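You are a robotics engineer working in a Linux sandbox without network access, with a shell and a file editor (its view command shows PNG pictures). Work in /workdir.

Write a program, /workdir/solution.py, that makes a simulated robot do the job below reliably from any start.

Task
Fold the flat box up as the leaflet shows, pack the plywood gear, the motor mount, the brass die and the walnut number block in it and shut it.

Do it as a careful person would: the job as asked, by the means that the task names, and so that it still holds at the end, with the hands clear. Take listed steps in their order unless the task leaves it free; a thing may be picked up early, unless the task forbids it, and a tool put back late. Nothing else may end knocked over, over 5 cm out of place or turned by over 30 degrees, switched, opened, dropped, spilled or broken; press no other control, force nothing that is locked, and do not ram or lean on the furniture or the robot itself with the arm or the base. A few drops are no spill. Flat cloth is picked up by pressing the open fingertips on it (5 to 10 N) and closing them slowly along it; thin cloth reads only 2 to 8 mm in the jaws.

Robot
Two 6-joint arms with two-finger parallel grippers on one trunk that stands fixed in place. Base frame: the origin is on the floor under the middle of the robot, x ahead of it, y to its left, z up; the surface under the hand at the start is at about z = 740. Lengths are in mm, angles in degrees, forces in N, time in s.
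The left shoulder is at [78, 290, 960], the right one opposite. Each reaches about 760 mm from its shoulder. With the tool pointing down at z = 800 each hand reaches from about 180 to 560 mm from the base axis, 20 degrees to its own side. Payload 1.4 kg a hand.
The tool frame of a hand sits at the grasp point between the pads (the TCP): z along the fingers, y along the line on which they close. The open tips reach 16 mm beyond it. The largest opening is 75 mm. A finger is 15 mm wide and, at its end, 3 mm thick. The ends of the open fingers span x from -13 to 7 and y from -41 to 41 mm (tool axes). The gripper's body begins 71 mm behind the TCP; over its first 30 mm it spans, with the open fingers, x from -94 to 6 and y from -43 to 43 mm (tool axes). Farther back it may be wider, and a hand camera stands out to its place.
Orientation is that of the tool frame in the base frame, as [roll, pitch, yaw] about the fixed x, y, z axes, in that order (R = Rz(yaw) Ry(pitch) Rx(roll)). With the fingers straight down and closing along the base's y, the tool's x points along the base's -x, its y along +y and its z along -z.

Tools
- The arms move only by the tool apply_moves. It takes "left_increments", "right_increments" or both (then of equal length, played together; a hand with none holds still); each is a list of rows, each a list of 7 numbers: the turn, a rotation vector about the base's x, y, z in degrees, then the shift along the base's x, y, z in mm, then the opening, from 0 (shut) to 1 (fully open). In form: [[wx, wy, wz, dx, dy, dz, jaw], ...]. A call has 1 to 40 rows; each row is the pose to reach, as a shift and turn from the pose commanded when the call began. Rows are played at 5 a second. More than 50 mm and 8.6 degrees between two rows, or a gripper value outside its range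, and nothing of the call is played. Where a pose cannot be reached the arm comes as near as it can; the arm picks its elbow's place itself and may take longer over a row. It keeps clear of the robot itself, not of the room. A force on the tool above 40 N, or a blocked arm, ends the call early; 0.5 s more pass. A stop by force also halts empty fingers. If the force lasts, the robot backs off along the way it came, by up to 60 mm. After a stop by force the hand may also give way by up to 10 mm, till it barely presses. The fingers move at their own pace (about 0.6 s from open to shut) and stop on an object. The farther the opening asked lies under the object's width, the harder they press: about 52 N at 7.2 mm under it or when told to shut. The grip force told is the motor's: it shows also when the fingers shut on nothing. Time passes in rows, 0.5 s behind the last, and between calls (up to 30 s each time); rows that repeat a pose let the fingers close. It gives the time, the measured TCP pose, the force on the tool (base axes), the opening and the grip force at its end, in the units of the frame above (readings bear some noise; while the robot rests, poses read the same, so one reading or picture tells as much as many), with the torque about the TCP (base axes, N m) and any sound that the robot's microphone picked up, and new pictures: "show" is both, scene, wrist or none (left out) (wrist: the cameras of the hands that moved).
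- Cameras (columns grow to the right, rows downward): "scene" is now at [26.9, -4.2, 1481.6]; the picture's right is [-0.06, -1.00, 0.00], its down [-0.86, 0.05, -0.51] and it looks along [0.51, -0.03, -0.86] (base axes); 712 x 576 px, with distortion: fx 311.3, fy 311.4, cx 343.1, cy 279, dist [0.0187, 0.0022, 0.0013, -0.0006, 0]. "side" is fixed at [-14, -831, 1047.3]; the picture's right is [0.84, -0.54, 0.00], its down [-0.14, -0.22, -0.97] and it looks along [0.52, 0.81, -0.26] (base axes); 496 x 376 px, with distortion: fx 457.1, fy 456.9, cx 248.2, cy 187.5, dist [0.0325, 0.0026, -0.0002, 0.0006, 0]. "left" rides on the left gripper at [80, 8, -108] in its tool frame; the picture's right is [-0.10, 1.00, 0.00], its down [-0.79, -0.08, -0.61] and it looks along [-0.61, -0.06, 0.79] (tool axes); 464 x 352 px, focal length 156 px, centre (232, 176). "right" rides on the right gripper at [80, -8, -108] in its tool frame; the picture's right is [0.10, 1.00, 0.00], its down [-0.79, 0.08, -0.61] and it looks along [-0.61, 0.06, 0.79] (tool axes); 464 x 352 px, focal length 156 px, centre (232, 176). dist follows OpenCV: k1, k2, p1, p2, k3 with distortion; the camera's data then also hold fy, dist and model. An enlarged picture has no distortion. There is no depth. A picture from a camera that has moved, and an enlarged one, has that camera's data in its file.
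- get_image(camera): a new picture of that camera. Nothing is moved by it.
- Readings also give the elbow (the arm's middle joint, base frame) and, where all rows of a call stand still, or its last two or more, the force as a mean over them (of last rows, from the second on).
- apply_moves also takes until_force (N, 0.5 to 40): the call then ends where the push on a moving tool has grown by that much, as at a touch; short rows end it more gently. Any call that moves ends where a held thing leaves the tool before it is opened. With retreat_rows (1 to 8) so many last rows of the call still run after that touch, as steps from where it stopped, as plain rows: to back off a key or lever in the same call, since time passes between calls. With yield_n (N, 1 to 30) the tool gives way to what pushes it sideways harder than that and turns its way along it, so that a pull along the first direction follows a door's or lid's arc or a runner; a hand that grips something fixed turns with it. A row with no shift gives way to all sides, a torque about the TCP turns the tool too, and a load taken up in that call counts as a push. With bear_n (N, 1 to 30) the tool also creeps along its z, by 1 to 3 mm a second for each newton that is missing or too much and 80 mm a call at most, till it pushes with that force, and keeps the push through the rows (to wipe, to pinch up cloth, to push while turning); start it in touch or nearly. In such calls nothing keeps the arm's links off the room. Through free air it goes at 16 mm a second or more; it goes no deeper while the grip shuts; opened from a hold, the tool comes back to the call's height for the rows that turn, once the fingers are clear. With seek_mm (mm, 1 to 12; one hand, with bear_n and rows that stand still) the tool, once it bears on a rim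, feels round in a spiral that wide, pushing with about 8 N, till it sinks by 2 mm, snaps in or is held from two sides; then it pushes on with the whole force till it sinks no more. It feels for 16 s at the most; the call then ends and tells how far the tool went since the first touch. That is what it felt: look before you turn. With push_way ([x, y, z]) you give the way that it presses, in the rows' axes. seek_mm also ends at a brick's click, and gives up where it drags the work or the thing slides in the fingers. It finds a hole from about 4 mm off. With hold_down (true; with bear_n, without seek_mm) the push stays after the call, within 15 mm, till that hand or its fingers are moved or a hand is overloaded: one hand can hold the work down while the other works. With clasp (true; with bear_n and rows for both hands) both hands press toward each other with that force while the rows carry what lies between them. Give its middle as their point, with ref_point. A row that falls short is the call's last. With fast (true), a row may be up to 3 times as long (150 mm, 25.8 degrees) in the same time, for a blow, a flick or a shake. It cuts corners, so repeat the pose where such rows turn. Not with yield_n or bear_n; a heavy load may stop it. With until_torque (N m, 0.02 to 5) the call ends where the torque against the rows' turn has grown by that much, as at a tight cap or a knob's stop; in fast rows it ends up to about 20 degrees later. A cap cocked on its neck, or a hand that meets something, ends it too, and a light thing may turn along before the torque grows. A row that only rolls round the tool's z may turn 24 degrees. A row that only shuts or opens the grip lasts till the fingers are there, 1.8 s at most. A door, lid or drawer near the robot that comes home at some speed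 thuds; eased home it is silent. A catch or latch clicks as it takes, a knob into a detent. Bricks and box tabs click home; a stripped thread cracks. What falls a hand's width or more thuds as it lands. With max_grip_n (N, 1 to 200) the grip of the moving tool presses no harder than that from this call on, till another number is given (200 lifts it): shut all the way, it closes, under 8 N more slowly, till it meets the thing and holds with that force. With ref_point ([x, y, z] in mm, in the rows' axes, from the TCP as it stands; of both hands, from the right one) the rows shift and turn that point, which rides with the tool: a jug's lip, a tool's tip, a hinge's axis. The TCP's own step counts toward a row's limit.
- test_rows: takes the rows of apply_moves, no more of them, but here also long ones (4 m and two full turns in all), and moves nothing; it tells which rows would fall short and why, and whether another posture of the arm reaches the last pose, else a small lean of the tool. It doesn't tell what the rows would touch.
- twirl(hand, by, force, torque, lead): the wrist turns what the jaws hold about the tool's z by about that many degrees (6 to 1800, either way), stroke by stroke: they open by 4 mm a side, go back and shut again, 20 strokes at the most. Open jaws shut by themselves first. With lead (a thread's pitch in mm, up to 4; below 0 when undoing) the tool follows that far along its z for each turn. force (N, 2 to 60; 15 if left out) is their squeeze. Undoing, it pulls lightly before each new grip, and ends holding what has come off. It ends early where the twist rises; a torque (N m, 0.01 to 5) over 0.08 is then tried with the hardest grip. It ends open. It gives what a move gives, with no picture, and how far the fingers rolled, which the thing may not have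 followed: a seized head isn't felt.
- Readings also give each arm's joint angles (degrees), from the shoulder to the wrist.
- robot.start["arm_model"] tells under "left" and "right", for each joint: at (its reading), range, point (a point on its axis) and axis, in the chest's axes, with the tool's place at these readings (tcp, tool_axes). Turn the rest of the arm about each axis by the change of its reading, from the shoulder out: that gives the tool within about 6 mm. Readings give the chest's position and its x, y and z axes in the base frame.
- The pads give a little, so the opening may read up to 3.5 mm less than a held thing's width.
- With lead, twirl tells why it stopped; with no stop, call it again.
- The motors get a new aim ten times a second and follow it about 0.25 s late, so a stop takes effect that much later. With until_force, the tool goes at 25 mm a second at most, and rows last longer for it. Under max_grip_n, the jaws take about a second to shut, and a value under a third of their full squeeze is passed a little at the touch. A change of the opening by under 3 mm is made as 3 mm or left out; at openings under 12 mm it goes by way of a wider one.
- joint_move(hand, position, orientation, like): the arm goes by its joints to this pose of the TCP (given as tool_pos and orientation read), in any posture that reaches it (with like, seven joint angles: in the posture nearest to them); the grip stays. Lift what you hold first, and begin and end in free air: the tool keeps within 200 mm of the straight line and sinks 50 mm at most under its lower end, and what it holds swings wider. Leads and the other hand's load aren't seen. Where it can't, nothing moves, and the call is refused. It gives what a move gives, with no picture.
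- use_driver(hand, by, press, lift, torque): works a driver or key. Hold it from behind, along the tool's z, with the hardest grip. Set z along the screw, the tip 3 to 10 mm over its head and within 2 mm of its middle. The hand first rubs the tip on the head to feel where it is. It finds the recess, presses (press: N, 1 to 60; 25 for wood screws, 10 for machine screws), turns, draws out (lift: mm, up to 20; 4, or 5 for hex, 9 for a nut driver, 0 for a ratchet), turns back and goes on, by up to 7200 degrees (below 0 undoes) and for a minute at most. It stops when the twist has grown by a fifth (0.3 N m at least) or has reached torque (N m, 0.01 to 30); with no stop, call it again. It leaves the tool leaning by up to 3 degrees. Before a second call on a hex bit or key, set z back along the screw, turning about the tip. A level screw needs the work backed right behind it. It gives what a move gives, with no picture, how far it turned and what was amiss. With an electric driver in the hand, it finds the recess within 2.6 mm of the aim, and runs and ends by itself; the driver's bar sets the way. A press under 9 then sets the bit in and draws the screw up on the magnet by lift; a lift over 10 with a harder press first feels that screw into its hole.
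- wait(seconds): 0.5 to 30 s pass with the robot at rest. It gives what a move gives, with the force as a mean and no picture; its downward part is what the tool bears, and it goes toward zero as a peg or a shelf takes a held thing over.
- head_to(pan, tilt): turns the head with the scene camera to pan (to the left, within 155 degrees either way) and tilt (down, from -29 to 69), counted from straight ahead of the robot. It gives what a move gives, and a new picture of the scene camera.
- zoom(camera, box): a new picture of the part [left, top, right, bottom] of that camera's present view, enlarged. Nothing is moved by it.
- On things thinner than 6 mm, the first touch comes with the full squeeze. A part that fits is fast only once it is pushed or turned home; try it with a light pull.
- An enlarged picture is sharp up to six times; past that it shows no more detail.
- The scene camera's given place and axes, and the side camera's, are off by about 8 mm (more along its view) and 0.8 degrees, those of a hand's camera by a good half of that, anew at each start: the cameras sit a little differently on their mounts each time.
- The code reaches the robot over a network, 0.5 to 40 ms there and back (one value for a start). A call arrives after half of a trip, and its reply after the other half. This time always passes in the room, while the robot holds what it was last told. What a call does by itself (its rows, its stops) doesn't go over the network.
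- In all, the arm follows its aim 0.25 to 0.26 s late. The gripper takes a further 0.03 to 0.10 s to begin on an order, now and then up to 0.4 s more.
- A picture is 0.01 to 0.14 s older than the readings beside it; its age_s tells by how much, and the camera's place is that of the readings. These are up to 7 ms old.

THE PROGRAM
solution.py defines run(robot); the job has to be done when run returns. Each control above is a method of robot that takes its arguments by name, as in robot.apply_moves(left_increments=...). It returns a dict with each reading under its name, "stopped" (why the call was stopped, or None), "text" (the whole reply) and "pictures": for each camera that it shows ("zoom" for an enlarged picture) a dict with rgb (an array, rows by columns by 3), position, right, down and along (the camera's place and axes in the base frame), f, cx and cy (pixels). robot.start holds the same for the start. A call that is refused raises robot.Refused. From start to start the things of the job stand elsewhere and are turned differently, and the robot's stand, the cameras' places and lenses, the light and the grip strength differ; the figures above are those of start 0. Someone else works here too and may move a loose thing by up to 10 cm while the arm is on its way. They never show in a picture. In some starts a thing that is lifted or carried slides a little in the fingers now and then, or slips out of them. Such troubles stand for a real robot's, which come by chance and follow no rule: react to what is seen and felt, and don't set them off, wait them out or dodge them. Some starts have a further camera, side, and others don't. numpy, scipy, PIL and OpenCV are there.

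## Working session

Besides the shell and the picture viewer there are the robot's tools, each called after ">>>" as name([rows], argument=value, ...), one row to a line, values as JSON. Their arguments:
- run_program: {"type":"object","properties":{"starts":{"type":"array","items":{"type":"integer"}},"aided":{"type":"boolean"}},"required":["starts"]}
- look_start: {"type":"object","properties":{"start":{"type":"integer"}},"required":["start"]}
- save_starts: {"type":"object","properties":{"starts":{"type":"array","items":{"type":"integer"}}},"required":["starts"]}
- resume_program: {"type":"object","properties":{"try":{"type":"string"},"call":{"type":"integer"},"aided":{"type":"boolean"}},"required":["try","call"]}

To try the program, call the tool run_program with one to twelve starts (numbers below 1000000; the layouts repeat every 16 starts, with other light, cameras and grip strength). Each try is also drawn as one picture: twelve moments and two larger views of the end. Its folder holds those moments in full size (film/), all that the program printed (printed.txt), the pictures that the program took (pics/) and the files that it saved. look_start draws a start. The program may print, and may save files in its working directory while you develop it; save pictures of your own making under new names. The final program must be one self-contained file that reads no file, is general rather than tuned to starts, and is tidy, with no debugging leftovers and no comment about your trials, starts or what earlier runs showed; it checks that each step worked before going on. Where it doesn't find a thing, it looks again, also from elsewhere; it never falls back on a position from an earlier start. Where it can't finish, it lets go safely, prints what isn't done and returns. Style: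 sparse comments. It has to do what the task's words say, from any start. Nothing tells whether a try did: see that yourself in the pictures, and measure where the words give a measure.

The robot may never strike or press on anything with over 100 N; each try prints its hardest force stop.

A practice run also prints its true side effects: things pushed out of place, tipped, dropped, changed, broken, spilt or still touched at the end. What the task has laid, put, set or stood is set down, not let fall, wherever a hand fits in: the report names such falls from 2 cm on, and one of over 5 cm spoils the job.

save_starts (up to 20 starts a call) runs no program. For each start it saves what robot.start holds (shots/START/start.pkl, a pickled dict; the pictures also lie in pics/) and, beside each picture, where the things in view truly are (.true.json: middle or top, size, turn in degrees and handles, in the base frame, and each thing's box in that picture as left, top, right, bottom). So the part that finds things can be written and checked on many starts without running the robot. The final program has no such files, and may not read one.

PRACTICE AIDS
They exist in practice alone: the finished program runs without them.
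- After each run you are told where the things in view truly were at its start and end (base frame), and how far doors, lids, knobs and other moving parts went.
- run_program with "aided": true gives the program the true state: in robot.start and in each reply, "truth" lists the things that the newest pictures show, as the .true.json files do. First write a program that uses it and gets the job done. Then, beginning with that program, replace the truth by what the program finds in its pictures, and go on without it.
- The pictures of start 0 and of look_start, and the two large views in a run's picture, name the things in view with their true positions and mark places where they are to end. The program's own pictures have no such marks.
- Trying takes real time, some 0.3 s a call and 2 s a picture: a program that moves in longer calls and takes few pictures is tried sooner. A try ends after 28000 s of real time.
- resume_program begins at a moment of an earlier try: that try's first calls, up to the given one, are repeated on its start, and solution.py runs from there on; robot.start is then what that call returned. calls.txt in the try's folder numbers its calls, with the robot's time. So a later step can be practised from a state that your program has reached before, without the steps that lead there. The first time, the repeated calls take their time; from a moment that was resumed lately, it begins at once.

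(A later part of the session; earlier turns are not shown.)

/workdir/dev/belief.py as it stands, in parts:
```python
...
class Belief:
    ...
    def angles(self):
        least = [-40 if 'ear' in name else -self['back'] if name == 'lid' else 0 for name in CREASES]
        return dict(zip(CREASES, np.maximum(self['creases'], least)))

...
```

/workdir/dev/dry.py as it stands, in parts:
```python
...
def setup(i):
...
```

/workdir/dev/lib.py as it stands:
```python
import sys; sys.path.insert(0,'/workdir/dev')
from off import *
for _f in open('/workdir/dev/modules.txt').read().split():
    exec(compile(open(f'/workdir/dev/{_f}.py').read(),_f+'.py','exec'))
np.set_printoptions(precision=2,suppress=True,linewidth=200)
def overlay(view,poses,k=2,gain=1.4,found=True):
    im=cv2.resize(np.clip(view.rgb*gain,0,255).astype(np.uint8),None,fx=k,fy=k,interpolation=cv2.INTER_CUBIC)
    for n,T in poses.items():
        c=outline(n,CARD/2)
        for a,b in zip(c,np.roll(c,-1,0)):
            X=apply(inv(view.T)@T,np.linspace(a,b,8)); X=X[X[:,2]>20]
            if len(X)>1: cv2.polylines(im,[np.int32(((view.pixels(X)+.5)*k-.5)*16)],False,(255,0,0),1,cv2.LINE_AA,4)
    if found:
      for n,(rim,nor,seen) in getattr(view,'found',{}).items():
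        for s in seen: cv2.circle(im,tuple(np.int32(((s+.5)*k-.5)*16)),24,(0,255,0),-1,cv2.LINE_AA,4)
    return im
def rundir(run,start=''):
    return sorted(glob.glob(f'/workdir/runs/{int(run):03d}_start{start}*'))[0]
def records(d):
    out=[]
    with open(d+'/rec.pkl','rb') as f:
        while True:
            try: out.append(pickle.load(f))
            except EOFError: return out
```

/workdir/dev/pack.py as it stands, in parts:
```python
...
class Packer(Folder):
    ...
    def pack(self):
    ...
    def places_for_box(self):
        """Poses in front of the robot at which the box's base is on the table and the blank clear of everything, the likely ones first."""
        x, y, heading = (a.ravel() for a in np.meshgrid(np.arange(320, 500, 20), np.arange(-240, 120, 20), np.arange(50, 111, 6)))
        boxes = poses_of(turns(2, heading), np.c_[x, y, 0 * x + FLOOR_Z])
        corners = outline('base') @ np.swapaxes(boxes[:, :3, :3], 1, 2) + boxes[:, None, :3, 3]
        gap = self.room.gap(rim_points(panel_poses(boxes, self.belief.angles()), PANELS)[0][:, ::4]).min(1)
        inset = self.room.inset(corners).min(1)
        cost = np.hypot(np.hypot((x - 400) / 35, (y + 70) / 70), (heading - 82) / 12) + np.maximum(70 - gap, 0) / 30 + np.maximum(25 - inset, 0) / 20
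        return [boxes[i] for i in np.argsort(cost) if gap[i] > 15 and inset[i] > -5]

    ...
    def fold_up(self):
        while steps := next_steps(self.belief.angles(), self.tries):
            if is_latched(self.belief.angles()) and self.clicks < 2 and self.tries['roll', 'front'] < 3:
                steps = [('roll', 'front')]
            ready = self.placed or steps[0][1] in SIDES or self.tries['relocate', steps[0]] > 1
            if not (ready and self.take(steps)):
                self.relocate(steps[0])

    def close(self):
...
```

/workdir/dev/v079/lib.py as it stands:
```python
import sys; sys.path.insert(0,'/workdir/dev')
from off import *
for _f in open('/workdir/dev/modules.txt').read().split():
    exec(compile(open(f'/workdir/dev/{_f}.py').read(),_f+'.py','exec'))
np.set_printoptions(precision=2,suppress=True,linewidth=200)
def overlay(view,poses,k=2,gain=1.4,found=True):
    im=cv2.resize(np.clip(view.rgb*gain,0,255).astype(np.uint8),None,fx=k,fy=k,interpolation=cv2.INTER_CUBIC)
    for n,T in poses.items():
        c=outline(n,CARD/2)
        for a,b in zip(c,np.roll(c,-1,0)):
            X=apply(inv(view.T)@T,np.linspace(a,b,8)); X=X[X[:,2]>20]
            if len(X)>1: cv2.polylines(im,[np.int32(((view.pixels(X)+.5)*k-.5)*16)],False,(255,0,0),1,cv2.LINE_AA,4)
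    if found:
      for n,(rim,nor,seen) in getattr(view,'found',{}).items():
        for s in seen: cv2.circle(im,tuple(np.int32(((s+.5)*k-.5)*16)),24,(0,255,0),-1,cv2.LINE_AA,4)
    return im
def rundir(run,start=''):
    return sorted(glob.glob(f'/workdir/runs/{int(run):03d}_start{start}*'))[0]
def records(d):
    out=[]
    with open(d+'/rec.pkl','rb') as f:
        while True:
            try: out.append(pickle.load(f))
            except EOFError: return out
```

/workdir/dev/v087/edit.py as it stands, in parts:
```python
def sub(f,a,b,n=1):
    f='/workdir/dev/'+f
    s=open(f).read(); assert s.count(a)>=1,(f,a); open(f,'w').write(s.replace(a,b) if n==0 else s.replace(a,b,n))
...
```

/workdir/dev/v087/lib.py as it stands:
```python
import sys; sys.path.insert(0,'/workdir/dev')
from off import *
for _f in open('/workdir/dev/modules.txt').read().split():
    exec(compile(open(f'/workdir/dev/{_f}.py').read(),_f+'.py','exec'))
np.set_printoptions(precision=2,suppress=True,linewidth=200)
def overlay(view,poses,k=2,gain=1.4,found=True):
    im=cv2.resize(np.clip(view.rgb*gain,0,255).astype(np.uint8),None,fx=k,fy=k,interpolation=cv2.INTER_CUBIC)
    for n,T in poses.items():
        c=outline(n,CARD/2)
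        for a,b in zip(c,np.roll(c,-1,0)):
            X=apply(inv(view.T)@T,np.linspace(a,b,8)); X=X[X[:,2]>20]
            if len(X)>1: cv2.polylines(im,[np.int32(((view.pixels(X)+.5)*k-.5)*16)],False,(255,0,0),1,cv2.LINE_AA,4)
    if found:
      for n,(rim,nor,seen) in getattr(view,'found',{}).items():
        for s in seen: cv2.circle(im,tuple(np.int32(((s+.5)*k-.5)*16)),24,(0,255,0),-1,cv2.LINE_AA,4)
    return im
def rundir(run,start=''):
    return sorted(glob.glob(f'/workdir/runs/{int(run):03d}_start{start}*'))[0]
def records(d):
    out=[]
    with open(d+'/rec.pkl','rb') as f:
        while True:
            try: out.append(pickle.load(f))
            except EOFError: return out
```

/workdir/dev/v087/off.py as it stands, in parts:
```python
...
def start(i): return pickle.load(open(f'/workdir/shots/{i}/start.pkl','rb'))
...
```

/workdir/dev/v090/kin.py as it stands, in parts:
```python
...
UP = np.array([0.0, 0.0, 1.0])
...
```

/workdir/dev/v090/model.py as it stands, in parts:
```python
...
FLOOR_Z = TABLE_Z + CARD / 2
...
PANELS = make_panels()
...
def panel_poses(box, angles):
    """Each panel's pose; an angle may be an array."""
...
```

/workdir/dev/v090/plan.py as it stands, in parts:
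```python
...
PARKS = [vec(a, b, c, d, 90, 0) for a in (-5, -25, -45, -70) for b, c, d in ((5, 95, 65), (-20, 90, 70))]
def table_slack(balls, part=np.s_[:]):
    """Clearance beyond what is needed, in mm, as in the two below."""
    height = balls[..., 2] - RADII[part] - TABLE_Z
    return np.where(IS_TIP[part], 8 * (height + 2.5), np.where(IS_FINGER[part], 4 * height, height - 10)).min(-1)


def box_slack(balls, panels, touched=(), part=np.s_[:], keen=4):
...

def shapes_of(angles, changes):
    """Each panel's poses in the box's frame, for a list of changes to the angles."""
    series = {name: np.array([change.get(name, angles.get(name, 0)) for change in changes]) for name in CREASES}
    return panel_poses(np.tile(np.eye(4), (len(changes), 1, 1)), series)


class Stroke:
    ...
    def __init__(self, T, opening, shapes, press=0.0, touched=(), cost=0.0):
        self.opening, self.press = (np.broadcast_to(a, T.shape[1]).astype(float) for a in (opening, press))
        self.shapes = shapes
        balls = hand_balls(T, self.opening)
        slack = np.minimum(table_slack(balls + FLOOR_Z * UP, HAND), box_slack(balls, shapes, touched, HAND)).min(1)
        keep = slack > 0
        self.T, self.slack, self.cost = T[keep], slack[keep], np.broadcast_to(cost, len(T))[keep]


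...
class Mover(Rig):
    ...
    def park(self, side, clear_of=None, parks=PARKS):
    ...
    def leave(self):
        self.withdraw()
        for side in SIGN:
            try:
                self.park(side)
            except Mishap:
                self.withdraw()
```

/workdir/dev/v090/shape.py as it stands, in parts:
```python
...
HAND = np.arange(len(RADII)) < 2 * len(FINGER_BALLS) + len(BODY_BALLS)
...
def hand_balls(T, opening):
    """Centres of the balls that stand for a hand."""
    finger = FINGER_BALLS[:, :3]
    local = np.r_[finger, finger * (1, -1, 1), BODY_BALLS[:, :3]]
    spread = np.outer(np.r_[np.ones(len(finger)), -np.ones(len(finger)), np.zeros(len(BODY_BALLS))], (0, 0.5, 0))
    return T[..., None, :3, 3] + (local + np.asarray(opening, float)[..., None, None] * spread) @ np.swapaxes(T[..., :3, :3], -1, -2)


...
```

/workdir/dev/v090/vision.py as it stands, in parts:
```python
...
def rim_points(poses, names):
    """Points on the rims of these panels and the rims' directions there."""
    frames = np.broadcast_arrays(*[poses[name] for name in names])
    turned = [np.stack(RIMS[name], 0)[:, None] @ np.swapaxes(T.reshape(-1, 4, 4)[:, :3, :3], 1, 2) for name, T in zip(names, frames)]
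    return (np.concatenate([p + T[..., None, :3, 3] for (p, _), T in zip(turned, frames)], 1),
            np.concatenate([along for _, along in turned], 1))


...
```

```bash
cd /workdir/dev; sed -n 1,90p pack.py; cat kin.py shape.py
```

```text
# Room for the parts in the box's frame, clear of the ears, the wings and the flap.
CELLS = [(u, v, CARD / 2) for u in (-38, 22) for v in (-36, 36)]
OPEN_BOX = {**dict.fromkeys(CREASES, 88), 'back': 38, 'lid': 0}
PACKING_LOW, PACKING_HIGH = vec(-75, -77, -99), vec(60, 77, 99)


def grasp_poses(places, yaws, pitch):
    """Tool poses [place, yaw] for gripping a part whose underside lies at these places."""
    tip = np.asarray(places, float)[:, None] + (10 + 3 * abs(np.sin(np.radians(pitch)))) * UP
    return tip_poses(turns(2, yaws) @ ry(pitch) @ DOWN, tip) @ pose(p=(0, 0, 7))


def rake_stroke(angles, name, part, pulls, costs):
    """The shut fingers reach out over a part, hook its far edge or its hole, and draw it along the table;
    second best, they push it from the side."""
    R, half = leanings(66, 30000, 4)[0], PARTS[name] / 2
    pull, cost = np.resize(pulls, (len(R), 3)), np.resize(costs, len(R))
    way = pull / np.linalg.norm(pull, axis=1, keepdims=True)
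    outward = -(R[:, :2, 2] * way[:, :2]).sum(1) > np.maximum(0.87 * np.linalg.norm(R[:, :2, 2], axis=1), 0.3)
    keep = outward | (np.arange(len(R)) < 5000)
    R, pull, cost, way = R[keep], pull[keep], (cost + 12 * ~outward)[keep], way[keep] @ part[:3, :3]
    beyond = 12 + (half[0] + 0 * way[:, 0] if name in ROUND else (half[:2] / (np.abs(way[:, :2]) + 1e-6)).min(1))
    beyond[::2] *= name != 'motor mount'
    tip = -way * beyond[:, None]
    points = SHUT_FINGERS @ np.swapaxes(part[:3, :3].T @ R, 1, 2) + tip[:, None]
    radius = np.hypot(points[..., 0], points[..., 1])
    over = radius < half[0] + 2 if name in ROUND else (np.abs(points[..., :2]) < half[:2]).all(-1) & (radius > 11 * (name == 'motor mount'))
    depth = np.minimum(np.where(over, points[..., 2], 99).min(1) - lowest_tip(R), 11)
    T = tip_poses(R, apply(part, tip + (2 * half[2] - depth - lowest_tip(R))[:, None] * UP))
    T = np.stack([lifted(T, z * UP + k * pull) for z, k in ((50, 0), (9, 0), (3, 0), (0, 0), (0, 0), (0, 1), (0, 1), (6, 0.9), (50, 0.9))], 1)
    cost += (11 - depth) / 2 + 10 * (1 - np.abs(way).max(1)) * (name not in ROUND)
    return Stroke(T[depth > 3], 0, shapes_of(angles, [{}]), vec(0, 0, 0, 0, 2, 2, 2, 0, 0), (), cost[depth > 3])


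def descent(T):
    return [lifted(T, z * UP) for z in (9, 5, 2, 0, 0)]


def part_rim(name):
    """Points round a part's underside, and its middle."""
    half = PARTS[name] / 2
    if name in ROUND:
        return np.r_[turns(2, np.arange(0, 360, 30))[:, :, 0] * half[0], np.zeros((1, 3))]
    return half * np.array([(x, y, 0) for x in (-1, 0, 1) for y in (-1, 0, 1)])


def arm_reach(points):
    return np.min([np.linalg.norm((points - arm_root(side))[..., :2], axis=-1) for side in SIGN], 0)


class Packer(Folder):
    placed, missed, dead_ends = False, UP, ()

    def is_packed(self, name):
        return name in self.room.blocks and block_gap(
            apply(inv(self.belief.box()) @ self.part_pose(name), part_rim(name)), PACKING_LOW, PACKING_HIGH).max() < 0

    def picks(self, name, box, angles):
        """Ways of gripping a part, for each tilt of the hand and each of the part's widths."""
        shapes = shapes_of(angles, [{}])
        for pitch in (0, 12, -12, 24, -24, 35, -35, 45, -45):
            for width, yaws in ([(PARTS[name][0], np.arange(0, 360, 7.5))] if name in ROUND else zip(PARTS[name][1::-1], ((0, 180), (90, 270)))):
                T = inv(box) @ self.part_pose(name) @ grasp_poses([(0, 0, 0)], yaws, pitch)[0]
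                stroke = Stroke(np.stack([hover(T, 75), T], 1), min(width + 22, 75), shapes, 0, ('base',), abs(pitch) / 7 + width / 15)
                yield pitch, width, self.room.ways(stroke, box, touched=(name,))

    def transfer_ways(self, name, places, cost, goal=None):
        """The best ways of taking a part and of putting it at any of these places, square to the box.
        With a goal, the hand must get at it again when the box stands open there."""
        box, best = self.belief.box(), (-np.inf, None)
        now = panel_poses(np.eye(4), self.belief.angles())
        later = now if goal is None else panel_poses(inv(box) @ goal, OPEN_BOX)
        shapes = {key: np.stack([now[key]] * 3 + [later[key]]) for key in PANELS}
        yaws = np.arange(0, 360, 22.5 if name in ROUND else 90)
        for pitch, width, picks in self.picks(name, box, self.belief.angles()):
            if not picks or picks[0].score + 14 < best[0]:
                continue
            rims = part_rim(name) @ np.swapaxes(box[:3, :3] @ turns(2, yaws + 90 * (width > PARTS[name][1])), 1, 2)
            gap = self.room.gap(places[:, None, None] + rims + 5 * UP, (name,)).min(-1)
            T = lifted(grasp_poses(apply(inv(box), places), yaws, pitch)[gap > 3], 0.5 * UP)
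            costs = (cost[:, None] + np.maximum(12 - gap, 0) / 2)[gap > 3]
            openings = np.minimum(width + vec(10, 10, 10, 10 if goal is None else 28), 75)
            stroke = Stroke(np.stack([hover(T, 90), hover(T, 30), T, T], 1), openings, shapes, 0, ('base',), costs + abs(pitch) / 7)
            for put in self.room.ways(stroke, box, sorted({pick.side for pick in picks}), touched=(name,)):
                pick = next(pick for pick in picks if pick.side == put.side)
                if pick.score + put.score > best[0]:
                    best = pick.score + put.score, (pick, put)
        return best[1]
import re
from collections import Counter
from contextlib import contextmanager, suppress
from itertools import product, takewhile

import numpy as np
import cv2
from scipy.spatial.transform import Rotation
from scipy import ndimage

SIGN = {'left': -1.0, 'right': 1.0}
Q_LOW = np.array([-148.0, -88.0, 2.0, -88.0, 2.0, -118.0])
Q_HIGH = np.array([173.0, 118.0, 175.0, 88.0, 178.0, 118.0])
UPPER, FORE, FORE_BEND, WRIST = 264.0, 252.24, 13.76, 74.0
TCP_IN_WRIST = np.array([44.0, 0.0, 166.3])
UP = np.array([0.0, 0.0, 1.0])


def vec(*a):
    return np.array(a, float)


def unit(v):
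    v = np.asarray(v, float)
    return v / np.linalg.norm(v)


def rx(a):
    c, s = np.cos(np.radians(a)), np.sin(np.radians(a))
    return np.array([[1, 0, 0], [0, c, -s], [0, s, c]])


def ry(a):
    c, s = np.cos(np.radians(a)), np.sin(np.radians(a))
    return np.array([[c, 0, s], [0, 1, 0], [-s, 0, c]])


def rz(a):
    c, s = np.cos(np.radians(a)), np.sin(np.radians(a))
    return np.array([[c, -s, 0], [s, c, 0], [0, 0, 1]])


def rot(v):
    return cv2.Rodrigues(np.radians(np.asarray(v, float)))[0]


def rotvec(R):
    return np.degrees(Rotation.from_matrix(R).as_rotvec())


def pose(R=np.eye(3), p=(0, 0, 0)):
    T = np.eye(4)
    T[:3, :3] = R
    T[:3, 3] = p
    return T


def inv(T):
    return pose(T[:3, :3].T, -T[:3, :3].T @ T[:3, 3])


def apply(T, p):
    return np.asarray(p, float) @ T[:3, :3].T + T[:3, 3]


def arm_root(side):
    return vec(60.0, -300.0 * SIGN[side], 960.0)


def chain(side, q):
    """Shoulder, elbow, wrist pitch joint, wrist centre and the tool's pose."""
    s = SIGN[side]
    Z = rz(s * q[0])
    shoulder = arm_root(side) + 20 * Z[:, 0]
    elbow = shoulder + UPPER * (Z @ ry(q[1]))[:, 2]
    pitch = elbow + FORE * (Z @ ry(q[1] + q[2] - FORE_BEND))[:, 2]
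    A = Z @ ry(q[1] + q[2] + q[3])
    wrist = pitch + WRIST * A[:, 2]
    R = A @ rx(s * (q[4] - 90)) @ rz(s * q[5])
    return shoulder, elbow, pitch, wrist, pose(R, wrist + R @ TCP_IN_WRIST)


def fk(side, q):
    return chain(side, q)[4]


def ik(side, T):
    """Joint angles, and how far the nearest joint is from its end (below 0: out of reach)."""
    s = SIGN[side]
    w = T[:3, 3] - T[:3, :3] @ TCP_IN_WRIST - arm_root(side)
    phi = np.degrees(np.arctan2(w[1], w[0]))
    M = rz(-phi) @ T[:3, :3]
    a = np.arctan2(M[0, 2], M[2, 2]) % (2 * np.pi)
    c = -np.degrees(np.arcsin(np.clip(M[1, 2], -1, 1)))
    d = np.degrees(np.arctan2(M[1, 0], M[1, 1]))
    r, h = np.hypot(w[0], w[1]) - 20 - WRIST * np.sin(a), w[2] - WRIST * np.cos(a)
    span = np.hypot(r, h)
    bend = np.arccos(np.clip((span ** 2 - UPPER ** 2 - FORE ** 2) / (2 * UPPER * FORE), -1, 1))
    q2 = np.degrees(np.arctan2(r, h) - np.arctan2(FORE * np.sin(bend), UPPER + FORE * np.cos(bend)))
    q3 = np.degrees(bend) + FORE_BEND
    q = vec(s * phi, q2, q3, np.degrees(a) - q2 - q3, 90 + s * c, s * d)
    return q, min((q - Q_LOW).min(), (Q_HIGH - q).min(), UPPER + FORE - span)


TRUNK, NECK = (vec(-80, -430, 790), vec(160, 430, 850)), (vec(-90, -40, 850), vec(-5, 40, 1600))
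ARM_BASE = vec(5, 245, 850), vec(115, 355, 1010)
TIP = vec(0, 0, 16)
DOWN = ry(180)
STIFFNESS = vec(1.15, 1.3, 1.25, 0.25, 0.22, 0.18)
# Balls (x, y, z, radius) in the tool's frame; a finger's y counts from its pad.
FINGER_BALLS = np.array([
    (3.5, 1, 13.5, 2.5), (-3, 1, 13.5, 2.5), (2, 2, 3, 4), (-13, 2, 1, 4), (1, 3, -12, 5), (-14, 3, -12, 5),
    (-28, 3, -13, 5), (-1, 6, -28, 8), (-22, 6, -28, 8), (-44, 5, -28, 7), (-3, 12, -49, 12), (-28, 12, -49, 12),
    (-52, 10, -47, 11), (-72, 8, -47, 9), (-90, 8, -51, 8)], float)
BODY_BALLS = np.array([(x, y, -76, 16) for x in (-6, -44, -82) for y in (-32, 0, 32)]
                      + [(-44, 0, z, 33) for z in (-105, -135, -165)]
                      + [(x, 0, -121, 10) for x in (5, 25, 45, 65)] + [(88, 0, -118, 27)], float)
RADII = np.r_[FINGER_BALLS[:, 3], FINGER_BALLS[:, 3], BODY_BALLS[:, 3], 35, 35, 40, 45, 40, 38, 38, 38, 52, 40, 40]
IS_FINGER = np.arange(len(RADII)) < 2 * len(FINGER_BALLS)
IS_TIP = IS_FINGER & (RADII < 4.5)
HAND = np.arange(len(RADII)) < 2 * len(FINGER_BALLS) + len(BODY_BALLS)
SHUT_FINGERS = np.array([(x, s * np.interp(d, (0, 28, 72), (2.7, 5, 23) if x > 0 else (2.7, 5, 14)), -d)
                         for d in np.arange(0, 56, 2.0) for x in (6, -5 - d) for s in (-1, 1)])


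def turns(axis, degrees):
    a = np.radians(np.asarray(degrees, float))
    R = np.zeros(a.shape + (3, 3))
    i, j = (axis + 1) % 3, (axis + 2) % 3
    R[..., axis, axis], R[..., i, i], R[..., j, j], R[..., j, i], R[..., i, j] = 1, np.cos(a), np.cos(a), np.sin(a), -np.sin(a)
    return R


def poses_of(R, p):
    T = np.zeros(np.broadcast_shapes(R.shape[:-2], np.shape(p)[:-1]) + (4, 4))
    T[..., :3, :3], T[..., :3, 3], T[..., 3, 3] = R, p, 1
    return T


def tip_poses(R, tip):
    """Tool poses with these orientations whose fingertips lie at these points."""
    return poses_of(R, tip - R @ TIP)


def lifted(T, d):
    T = np.array(T)
    T[..., :3, 3] += d
    return T


def many_ik(side, T):
    """Like ik, for an array of poses."""
    s, R = SIGN[side], T[..., :3, :3]
    w = T[..., :3, 3] - R @ TCP_IN_WRIST - arm_root(side)
    phi = np.degrees(np.arctan2(w[..., 1], w[..., 0]))
    M = turns(2, -phi) @ R
    a = np.arctan2(M[..., 0, 2], M[..., 2, 2]) % (2 * np.pi)
    c = -np.degrees(np.arcsin(np.clip(M[..., 1, 2], -1, 1)))
    d = np.degrees(np.arctan2(M[..., 1, 0], M[..., 1, 1]))
    r, h = np.hypot(w[..., 0], w[..., 1]) - 20 - WRIST * np.sin(a), w[..., 2] - WRIST * np.cos(a)
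    bend = np.arccos(np.clip((r * r + h * h - UPPER ** 2 - FORE ** 2) / (2 * UPPER * FORE), -1, 1))
    q2 = np.degrees(np.arctan2(r, h) - np.arctan2(FORE * np.sin(bend), UPPER + FORE * np.cos(bend)))
    q3 = np.degrees(bend) + FORE_BEND
    return np.stack([s * phi, q2, q3, np.degrees(a) - q2 - q3, 90 + s * c, s * d], -1)


def joint_room(q):
    """Degrees to the nearest end of a joint's range, or to a stretched elbow."""
    return np.minimum(np.minimum(q - Q_LOW, Q_HIGH - q).min(-1), (q[..., 2] - 18) / 2)


def links(side, q):
    """Each joint's place and the axes of the link behind it, for an array of joint angles."""
    s = SIGN[side]
    Z = turns(2, s * q[..., 0])
    shoulder = arm_root(side) + 20 * Z[..., 0]
    elbow = shoulder + UPPER * (Z @ turns(1, q[..., 1]))[..., 2]
    F = Z @ turns(1, q[..., 1] + q[..., 2])
    pitch = elbow + 245 * F[..., 2] - 60 * F[..., 0]
    A = Z @ turns(1, q[..., 1] + q[..., 2] + q[..., 3])
    R = A @ turns(0, s * (q[..., 4] - 90)) @ turns(2, s * q[..., 5])
    return shoulder, elbow, pitch, pitch + WRIST * A[..., 2], F, A, R


def compliance(side, q):
    """Degrees that each soft joint gives for a force (N) and a torque (N m) at the fingertips."""
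    shoulder, elbow, pitch, wrist, _, A, R = links(side, q)
    tip, s = wrist + R @ (TCP_IN_WRIST + TIP), SIGN[side]
    joints = [(arm_root(side), s * UP + 0 * tip), (shoulder, A[..., 1]), (elbow, A[..., 1]), (pitch, A[..., 1]),
              (wrist, s * A[..., 0]), (wrist, s * R[..., 2])]
    return np.stack([np.concatenate([np.cross(axis, tip - p) / 1000, axis], -1) for p, axis in joints], -2) / STIFFNESS[:, None]


def deflection(side, q, force):
    return (compliance(side, q)[..., :3] @ force[..., None])[..., 0]


def hand_balls(T, opening):
    """Centres of the balls that stand for a hand."""
    finger = FINGER_BALLS[:, :3]
    local = np.r_[finger, finger * (1, -1, 1), BODY_BALLS[:, :3]]
    spread = np.outer(np.r_[np.ones(len(finger)), -np.ones(len(finger)), np.zeros(len(BODY_BALLS))], (0, 0.5, 0))
    return T[..., None, :3, 3] + (local + np.asarray(opening, float)[..., None, None] * spread) @ np.swapaxes(T[..., :3, :3], -1, -2)


def arm_balls(side, q, opening):
    shoulder, elbow, pitch, wrist, F, A, R = links(side, q)
    hand = hand_balls(tip_poses(R, wrist + R @ (TCP_IN_WRIST + TIP)), opening)
    rest = [wrist - 48 * A[..., 0], wrist - 70 * A[..., 0], (wrist + pitch) / 2 - 30 * A[..., 0]]
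    rest += [pitch - k * F[..., 2] for k in (0, 45, 90, 135, 180)]
    rest += [elbow - 25 * F[..., 0], 0.7 * elbow + 0.3 * shoulder, 0.4 * elbow + 0.6 * shoulder]
    return np.concatenate([hand, np.stack(rest, -2)], -2)


def block_gap(points, low, high):
    d = np.maximum(low - points, points - high)
    out = np.maximum(d, 0)
    return np.sqrt(np.einsum('...i,...i', out, out)) + np.minimum(np.maximum(np.maximum(d[..., 0], d[..., 1]), d[..., 2]), 0)


def seen_from(T, points):
    return (points - T[..., None, :3, 3]) @ T[..., :3, :3]


def body_gap(balls):
    """How far an arm is from the robot's fixed parts, and its hand from its own upper arm."""
    fixed = np.minimum(block_gap(balls, *TRUNK), block_gap(balls, *NECK)) - RADII
    bases = block_gap(np.abs(balls[..., :-3, :]), *ARM_BASE) - RADII[:-3]
    bulky = HAND & ~IS_FINGER
    upper = np.linalg.norm(balls[..., bulky, None, :] - balls[..., None, -3:, :], axis=-1) - RADII[bulky, None] - RADII[-3:]
    return np.minimum(np.minimum(fixed.min(-1), bases.min(-1)), upper.min((-1, -2)))


def arms_gap(a, b):
    square = (a * a).sum(-1)[..., :, None] + (b * b).sum(-1)[..., None, :] - 2 * a @ np.swapaxes(b, -1, -2)
    return (np.sqrt(np.maximum(square, 0)) - RADII - RADII[:, None]).min((-1, -2))
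```

```bash
cd /workdir/dev; export OMP_NUM_THREADS=1 OPENBLAS_NUM_THREADS=1; cat > mem.py <<'E'
from dry import *
import tracemalloc, resource, functools
PEAK={}
def watch(owner,name):
    f=getattr(owner,name) if not isinstance(owner,dict) else owner[name]
    @functools.wraps(f)
    def g(*a,**k):
        b=tracemalloc.get_traced_memory()[0]; tracemalloc.reset_peak(); t=time.process_time(); r=f(*a,**k)
        p=(tracemalloc.get_traced_memory()[1]-b)/1e6; o=PEAK.get(name,(0,0)); PEAK[name]=(max(o[0],round(p)),max(o[1],round(time.process_time()-t,1))); return r
    setattr(owner,name,g)
for o,n in ((Stroke,'__init__'),(Room,'ways'),(Room,'route'),(Packer,'places_for_box'),(Packer,'room_left'),(Packer,'map_room')): watch(o,n)
tracemalloc.start()
for i in map(int,sys.argv[1:]):
    w=setup(i)
    for side in ('left','right'): w.park(side,parks=PARKS[::-1])
    w.fold_up(); w.pack(); w.close(); w.leave()
    print(' '.join(w.notes)); print(PEAK, resource.getrusage(resource.RUSAGE_SELF).ru_maxrss/1e3,flush=True)
E
(timeout 200 python3 mem.py 15 > /tmp/m15 2>&1 &) ; timeout 200 python3 mem.py 10; sleep 3; cat /tmp/m15
```

```text
   ('none of', [('bend', 'side+')]) 0s 52
   places 56s [(186, 18), (184, 18), (183, 18), (98, 9)]
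   ('none of', [('prise', 'top')]) 0s 144
   places 49s [(173, 17), (171, 17), (168, 17), (167, 17)]
prR11 prR15 beR14 gearR5>(548,-210) rakemountR17 rakeblockL16 CARRYR15(400,-80,68) beR7 beR5 prL-4 swR28 swR25 swL31 swL15 roL10 prR15 beR11 prR2 beR2 beR15 prR15 beR13 beR16 liR11 swR16 pkR7/16 pkR8/11 pkR-5/5 pkL-8/3 shR27
{'map_room': (64, 1.1), 'route': (7, 1.4), '__init__': (411, 5.5), 'ways': (21, 0.2), 'places_for_box': (155, 0.6), 'room_left': (15, 0.2)} 764.632
   places 27s [(173, 17), (173, 17), (171, 17), (171, 17)]
prR15 beR14 prR15 beR14 gearL8>(506,168) rakeblockL9 rakeblockL10 rakeblockL18 rakeblockL22 rakeblockL18 blockR6>(254,-490) CARRYR16(400,-60,74) prL-3 swR30 swR25 swL31 swL20 roL12 prR16 beR12 prR10 beR8 beR16 prR16 beR13 beR16 liR21 swR16 pkR14/16 pkL11/13 pkR-5/-3 pkR-8/-3 shR27
{'map_room': (64, 1.1), 'route': (8, 0.1), '__init__': (407, 6.1), 'ways': (21, 0.2), 'places_for_box': (155, 0.4), 'room_left': (15, 0.1)} 765.24
```

```bash
cd /workdir/dev; cat main.py r_short.py r_all.py; sed -n 1,108p hooks.py | head -120; grep -n "def rim_points" -A16 shape.py model.py vision.py survey.py belief.py | head -40
```

```text
def run(robot):
    worker = Packer(robot)
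    stages = [(worker.survey, 'the box is not folded'), (worker.fold_up, 'the box is not folded'),
              (worker.pack, 'the parts are not all packed'), (worker.close, 'the box is not shut')]
    for stage, undone in stages:
        try:
            worker.persist(stage)
        except Exception as trouble:
            print('Not done: %s, because %s.' % (undone, trouble))
            break
    worker.leave()
def run(robot):
    Logged.limit = 800
    staged(Logged(Spy(robot)))
def run(robot):
    staged(Logged(Spy(robot)))


import pickle, os, time, sys, traceback
from PIL import Image
np.set_printoptions(precision=1, suppress=True, linewidth=200)
_OUT = open('log.txt', 'w')
_T0 = time.time()
SHORT = {'right side': 'side+', 'left side': 'side-', 'right front ear': 'front_ear+', 'left front ear': 'front_ear-',
         'right back ear': 'back_ear+', 'left back ear': 'back_ear-', 'front wall': 'front', 'wall top': 'top',
         'inner wall': 'inner', 'back wall': 'back', 'lid': 'lid', 'lid flap': 'flap', 'right lid wing': 'wing+',
         'left lid wing': 'wing-'}
brief = lambda n: n.replace('front_ear', 'fe').replace('back_ear', 'be').replace('side', 's').replace('wing', 'w')


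def log(*a):
    print(*a, file=_OUT, flush=True)


class Spy:
    def __init__(self, robot, calls=0):
        self._r, self.start, self.Refused, self.calls, self.t = robot, robot.start, robot.Refused, calls, 0
        self.truth, self.age, self.before = {}, {}, None
        self.take(robot.start)

    def take(self, r):
        self.t = r.get('t') or self.t
        self.fresh = {t['name']: t for t in r.get('truth', [])}
        self.truth.update(self.fresh)
        self.age.update(dict.fromkeys(self.fresh, self.calls))
        for l in r['text'].split('\n'):
            if not l.startswith(('t:', 'left_', 'right_', 'chest', 'head', 'taken', 'stops so', 'truth')) and 'joints allow' not in l and 'times;' not in l and 'left the tool' not in l:
                log('      >>', self.calls, re.sub(r'out of reach, approached as far as the arm can|\(the readings.*|\(1 is at the shoulder\)', '', l)[:200])

    def __getattr__(self, name):
        def call(**k):
            self.calls += 1
            r = getattr(self._r, name)(**k)
            record('call', self.calls, name, k, {a: b for a, b in r.items() if a not in ('pictures', 'truth')}, self.before)
            self.take(r)
            return r
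        return call

    def angles(self):
        return {SHORT[n[9:]]: t['now'] for n, t in self.truth.items() if n[9:] in SHORT}

    def box(self):
        b = self.truth.get('flat box')
        return vec(*b['centre'][:2], b['yaw'] - 90) if b else None


def _state(o):
    if type(o).__name__ == 'View':
        return None
    if type(o).__name__ in globals() and hasattr(o, '__dict__') and type(o).__module__ == Spy.__module__:
        return ('obj', type(o).__name__, id(o), {k: _state(v) for k, v in o.__dict__.items() if k not in ('robot', 'reply', 'views') and not callable(v)})
    if type(o) is dict:
        return {k: _state(v) for k, v in o.items()}
    return o


def _unstate(o, seen):
    if isinstance(o, tuple) and len(o) == 4 and isinstance(o[0], str) and o[0] == 'obj':
        if o[2] not in seen:
            seen[o[2]] = object.__new__(globals()[o[1]])
            seen[o[2]].__dict__.update({k: _unstate(v, seen) for k, v in o[3].items()})
        return seen[o[2]]
    if type(o) is dict:
        return {k: _unstate(v, seen) for k, v in o.items()}
    return o


def save(rig):
    pickle.dump(_state(rig), open(f'state_{rig.robot.calls}.pkl', 'wb'))


def restore(robot):
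    import base64, zlib
    rigs = [(_unstate(pickle.loads(zlib.decompress(base64.b64decode(s))), {}), c) for c, s in SAVES]
    rig, SAVED_CALL = min(rigs, key=lambda r: sum(np.abs(a.q - np.delete(robot.start[s + '_joint angles'], 2)).sum() for s, a in r[0].arms.items()))
    rig.robot, rig.reply, rig.views = Spy(robot, SAVED_CALL), robot.start, []
    rig.wide = rig.picture('scene')
    return rig


_SHOTS = [0]


def snap(rig, tag, point=(0, 0, 30), half=170, cams=('side', 'scene')):
    """Development close-ups of a point given in the box's frame."""
    X = apply(rig.belief.box(), point)
    for cam in cams:
        try:
            if cam in SIGN:
                p = rig.robot.get_image(camera=cam)['pictures'][cam]
            else:
                if cam not in rig.robot.start['pictures']:
                    rig.robot.start['pictures'][cam] = rig.robot.get_image(camera=cam)['pictures'][cam]
                v = View(rig.robot.start['pictures'][cam])
                c = v.project(X); h = half * v.f[0] / apply(inv(v.T), X)[2]; k = v.size[1] / v.size[0]
                box = [max(0, c[0] - h), max(0, c[1] - h * k), min(v.size[0], c[0] + h), min(v.size[1], c[1] + h * k)]
                p = rig.robot.zoom(camera=cam, box=[int(b) for b in box])['pictures']['zoom']
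        except rig.robot.Refused:
            continue
        im = cv2.resize(p['rgb'], (464, 360), interpolation=cv2.INTER_AREA)
        im = np.clip(im * (125.0 / im.mean()), 0, 255).astype(np.uint8)
        cv2.putText(im, tag, (4, 18), 0, 0.6, (255, 255, 0), 2)
        _SHOTS[0] += 1
        Image.fromarray(im).save(f'snap_{_SHOTS[0]:03d}.jpg', quality=90)
vision.py:151:def rim_points(poses, names):
vision.py-152-    """Points on the rims of these panels and the rims' directions there."""
vision.py-153-    frames = np.broadcast_arrays(*[poses[name] for name in names])
vision.py-154-    turned = [np.stack(RIMS[name], 0)[:, None] @ np.swapaxes(T.reshape(-1, 4, 4)[:, :3, :3], 1, 2) for name, T in zip(names, frames)]
vision.py-155-    return (np.concatenate([p + T[..., None, :3, 3] for (p, _), T in zip(turned, frames)], 1),
vision.py-156-            np.concatenate([along for _, along in turned], 1))
vision.py-157-
vision.py-158-
vision.py-159-def rim_evidence(view, poses, names):
vision.py-160-    """What a picture says of each point on these panels' rims [shape, point]: above 0 for it, below 0 against it."""
vision.py-161-    points, along = rim_points(poses, names)
vision.py-162-    eye = view.T[:3, 3]
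vision.py-163-    distance = np.linalg.norm(points - eye, axis=-1)
vision.py-164-    across = np.cross(points - eye, along)
vision.py-165-    length = np.linalg.norm(across, axis=-1)
vision.py-166-    across /= length[..., None] + 1e-9
vision.py-167-    off = across * (3 + 1.6 * distance / view.f[0])[..., None]
```

```bash
cd /workdir/dev; mkdir -p v092; for m in $(cat modules.txt) main; do cp $m.py v092/; done; cat dev.py; cat > ed8.py <<'E'
from edit import sub
sub('plan.py',"""        balls = hand_balls(T, self.opening)
        slack = np.minimum(table_slack(balls + FLOOR_Z * UP, HAND), box_slack(balls, shapes, touched, HAND)).min(1)
""","""        hands = (hand_balls(some, self.opening) for some in batches(T))
        slack = np.concatenate([np.minimum(table_slack(balls + FLOOR_Z * UP, HAND), box_slack(balls, shapes, touched, HAND)).min(1)
                                for balls in hands])
""")
sub('plan.py',"""def shapes_of(angles, changes):""","""def batches(items):
    return np.array_split(items, len(items) // 200 + 1)


def shapes_of(angles, changes):""")
sub('pack.py',"""        gap = self.room.gap(rim_points(panel_poses(boxes, self.belief.angles()), PANELS)[0][:, ::4]).min(1)
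""","""        rims = (rim_points(panel_poses(some, self.belief.angles()), PANELS)[0][:, ::4] for some in batches(boxes))
        gap = np.concatenate([self.room.gap(points).min(1) for points in rims])
""")
E
python3 ed8.py; export OMP_NUM_THREADS=1 OPENBLAS_NUM_THREADS=1; (timeout 200 python3 mem.py 15 > /tmp/m15 2>&1 &) ; timeout 200 python3 mem.py 10; sleep 5; cat /tmp/m15
```

```text
_REC = open('rec.pkl', 'wb')


def record(*a):
    pickle.dump(a, _REC); _REC.flush()


class Logged(Packer):
    limit = 1e9

    def view(self, name, picture):
        view = super().view(name, picture)
        view.call = self.robot.calls
        record('view', view.call, name, getattr(view, 'q', None), getattr(view, 'lag', None), self.robot.angles(), self.robot.box(),
               {n: t for n, t in self.robot.fresh.items() if not n.startswith('flat box ')})
        return view

    def send(self, rows, options):
        self.robot.before = {side: arm.command for side, arm in self.arms.items()}
        return super().send(rows, options)

    def fit(self, view, *a):
        record('fit', view.call, self.belief.x.copy(), np.float32(self.belief.P), dict(self.belief.guess))
        ok = super().fit(view, *a)
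        if not ok:
            log('      fit refused', view.call, view.name)
        return ok

    def locate(self, *a):
        ok = super().locate(*a)
        log('      locate', ok, self.belief['box'], self.robot.box())
        return ok

    def status(self):
        b, true, told = self.belief, self.robot.angles(), self.__dict__.setdefault('told', {})
        out = []
        for n in CREASES:
            t = true.get(n, np.nan)
            if abs(b[n] - told.get(n, 0)) > 1.5 or abs(t - b[n]) > 5.5:
                out.append('%s %.0f/%.0f%s' % (brief(n), b[n], t, '!' * int(abs(t - b[n]) > 4) + '?' * int(b.spread(n) > 3.5)))
                told[n] = b[n]
        t = self.robot.box()
        return 'box %.0f,%.0f,%.0f' % tuple(b['box']) + (' e%.0f,%.0f,%.1f' % tuple((b['box'] - t + 180) % 360 - 180) if t is not None else '') + ' | ' + ' '.join(out)

    def measure(self, side):
        save(self)
        call, n = self.robot.calls, self.glances
        super().measure(side)
        log('    m%d g%d' % (call, self.glances - n), self.status())

    def settle_for(self, names):
        if len(names): log('      settle for', names)
        super().settle_for(names)

    def plan(self, choices, box):
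        found = super().plan(choices, box)
        self.score = found and found[0]
        return found

    def stamp(self, *a):
        log('[%d t%.0f w%.0f]' % (self.robot.calls, self.robot.t, time.time() - _T0), *a)
        if time.time() - _T0 > self.limit:
            raise SystemError('time')

    def take(self, steps):
        save(self)
        self.began, before = self.robot.calls, Counter(self.tries)
        self.steps = before
        ok = super().take(steps)
        if not ok: self.stamp('no way for', steps)
        return ok

    def attempt(self, action, changes, way, *more):
        what = list(self.tries - self.steps)[:1] if action.__name__ != 'carry' else ('carry', more[0][:2, 3], np.degrees(np.arctan2(more[0][1, 0], more[0][0, 0])).round())
        self.stamp('s%d' % self.began, *what, way.side, '%.0f' % way.score, '%.0f' % self.score if self.score else '')
        super().attempt(action, changes, way, *more)

    def handle(self, action, name, way, *more):
        self.stamp(action.__name__, name, way.side, '%.0f' % way.score, *(['%.0f' % more[0].score, more[1]] if more else []))
        super().handle(action, name, way, *more)
        save(self)
        log('    s%d' % self.robot.calls)

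    def withdraw(self):
        e = sys.exc_info()[1]
        if e: log('    MISHAP', str(e)[:150], [f.name for f in traceback.extract_tb(e.__traceback__)][1:])
        super().withdraw()

    def spot(self, name, view, near, span, *least):
        record('spot', view.call, name, view.T, near, span)
        ok = super().spot(name, view, near, span, *least)
        t = self.robot.truth.get(name)
        e = 'e%.0f,%.0f,%.0f tilt %s' % (*(self.part_pose(name)[:2, 3] - t['centre'][:2]), (rotvec(self.part_pose(name)[:3, :3])[2] - t['yaw'] + 90) % 180 - 90 if name not in ROUND else 0, t.get('tilt')) if t and ok else ''
        if not self.tries: return ok
        log('      spot', view.call, view.name, name.split()[-1], self.part_pose(name)[:2, 3].round() if ok else 'no', e)
        return ok

    def best_places(self, *a):
        t = time.process_time()
        r = super().best_places(*a)
        log('    places %.0fs' % (time.process_time() - t), [(round(a), len(p)) for a, b, p, c in r[:4]])
        return r

    def relocate(self, step):
        save(self)
        self.began = self.robot.calls
        self.stamp('relocate', step)
        super().relocate(step)

    def survey(self):
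        super().survey()
        self.stamp('surveyed', self.status(), ' '.join('%s %.0f,%.0f' % (n.split()[-1], *b[0][:2, 3]) for n, b in self.room.blocks.items() if not n.startswith('wall')))

    def pack(self):
        save(self)
        self.stamp('pack')
        super().pack()


def logged(stage):
    def call():
        try: stage()
        except Exception as e:
            log('  STAGE MISHAP', type(e).__name__, str(e)[:150], [f.name for f in traceback.extract_tb(e.__traceback__)][1:])
            raise
    return call


def staged(worker, first=0, last=4):
    try:
        for stage in (worker.survey, worker.fold_up, worker.pack, worker.close)[first:last]:
            worker.persist(logged(stage))
        worker.stamp('finished')
        print('finished')
    except (Trouble, worker.robot.Refused) as trouble:
        log('TROUBLE', trouble, [f.name for f in traceback.extract_tb(trouble.__traceback__)][1:])
        print('trouble', trouble)
    worker.leave()
    worker.picture('scene')
    log('end', worker.robot.t, {brief(n): round(a) for n, a in worker.robot.angles().items()})


def watch_rows(w, names=ROLL):
    force = w.force

    def spy(side, goal, *a, **k):
        call = w.robot.calls
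        behind = force(side, goal, *a, **k)
        w.robot.get_image(camera='scene')
        t, r = w.robot.angles(), w.reply
        log('      [%s n%d b%.0f F%.0f]' % ('/'.join('%.0f' % t.get(n, -99) for n in names), w.robot.calls - call - 1, behind, np.linalg.norm(r[side + '_contact_force'])))
        return behind
    w.force = spy


def spoil(w):
    """A shut that leaves the flap outside."""
    step = ('shut', 'lid')
    found = w.plan(strokes_for(step, w.belief.angles()), w.belief.box())
    if not found: return

    def bad_shut(way, holder):
        side, T = way.side, w.pin(way, holder)
        H = w.belief.box() @ holder.T
        w.follow(side, T[:10], 0)
        w.follow(holder.side, H[[10, 11, 18]], 0, mm=8)
        w.follow(side, T[10:18], 0)
        w.force(side, T[18], 0, 14, 3)
        w.follow(side, [T[19]] * 3, 0, -8 * UP)
        w.robot.wait(seconds=8)
        w.arms[side].load[:] = 0
        w.follow(side, T[19:], 0)
        w.follow(side, T[9::-1], 0, mm=25)
    w.attempt(bad_shut, outcome(step, w.belief.angles()), *found[1:])
   ('none of', [('bend', 'side+')]) 0s 52
   places 54s [(186, 18), (184, 18), (183, 18), (98, 9)]
   ('none of', [('prise', 'top')]) 0s 144
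   places 48s [(173, 17), (171, 17), (168, 17), (167, 17)]
prR11 prR15 beR14 gearR5>(548,-210) rakemountR17 rakeblockL16 CARRYR15(400,-80,68) beR7 beR5 prL-4 swR28 swR25 swL31 swL15 roL10 prR15 beR11 prR2 beR2 beR15 prR15 beR13 beR16 liR11 swR16 pkR7/16 pkR8/11 pkR-5/5 pkL-8/3 shR27
{'map_room': (64, 1.1), 'route': (7, 1.3), '__init__': (26, 2.4), 'ways': (21, 0.2), 'places_for_box': (22, 0.2), 'room_left': (15, 0.1)} 447.168
   places 25s [(173, 17), (173, 17), (171, 17), (171, 17)]
prR15 beR14 prR15 beR14 gearL8>(506,168) rakeblockL9 rakeblockL10 rakeblockL18 rakeblockL22 rakeblockL18 blockR6>(254,-490) CARRYR16(400,-60,74) prL-3 swR30 swR25 swL31 swL20 roL12 prR16 beR12 prR10 beR8 beR16 prR16 beR13 beR16 liR21 swR16 pkR14/16 pkL11/13 pkR-5/-3 pkR-8/-3 shR27
{'map_room': (64, 1.1), 'route': (8, 0.1), '__init__': (26, 2.4), 'ways': (21, 0.2), 'places_for_box': (22, 0.2), 'room_left': (15, 0.1)} 455.64
```

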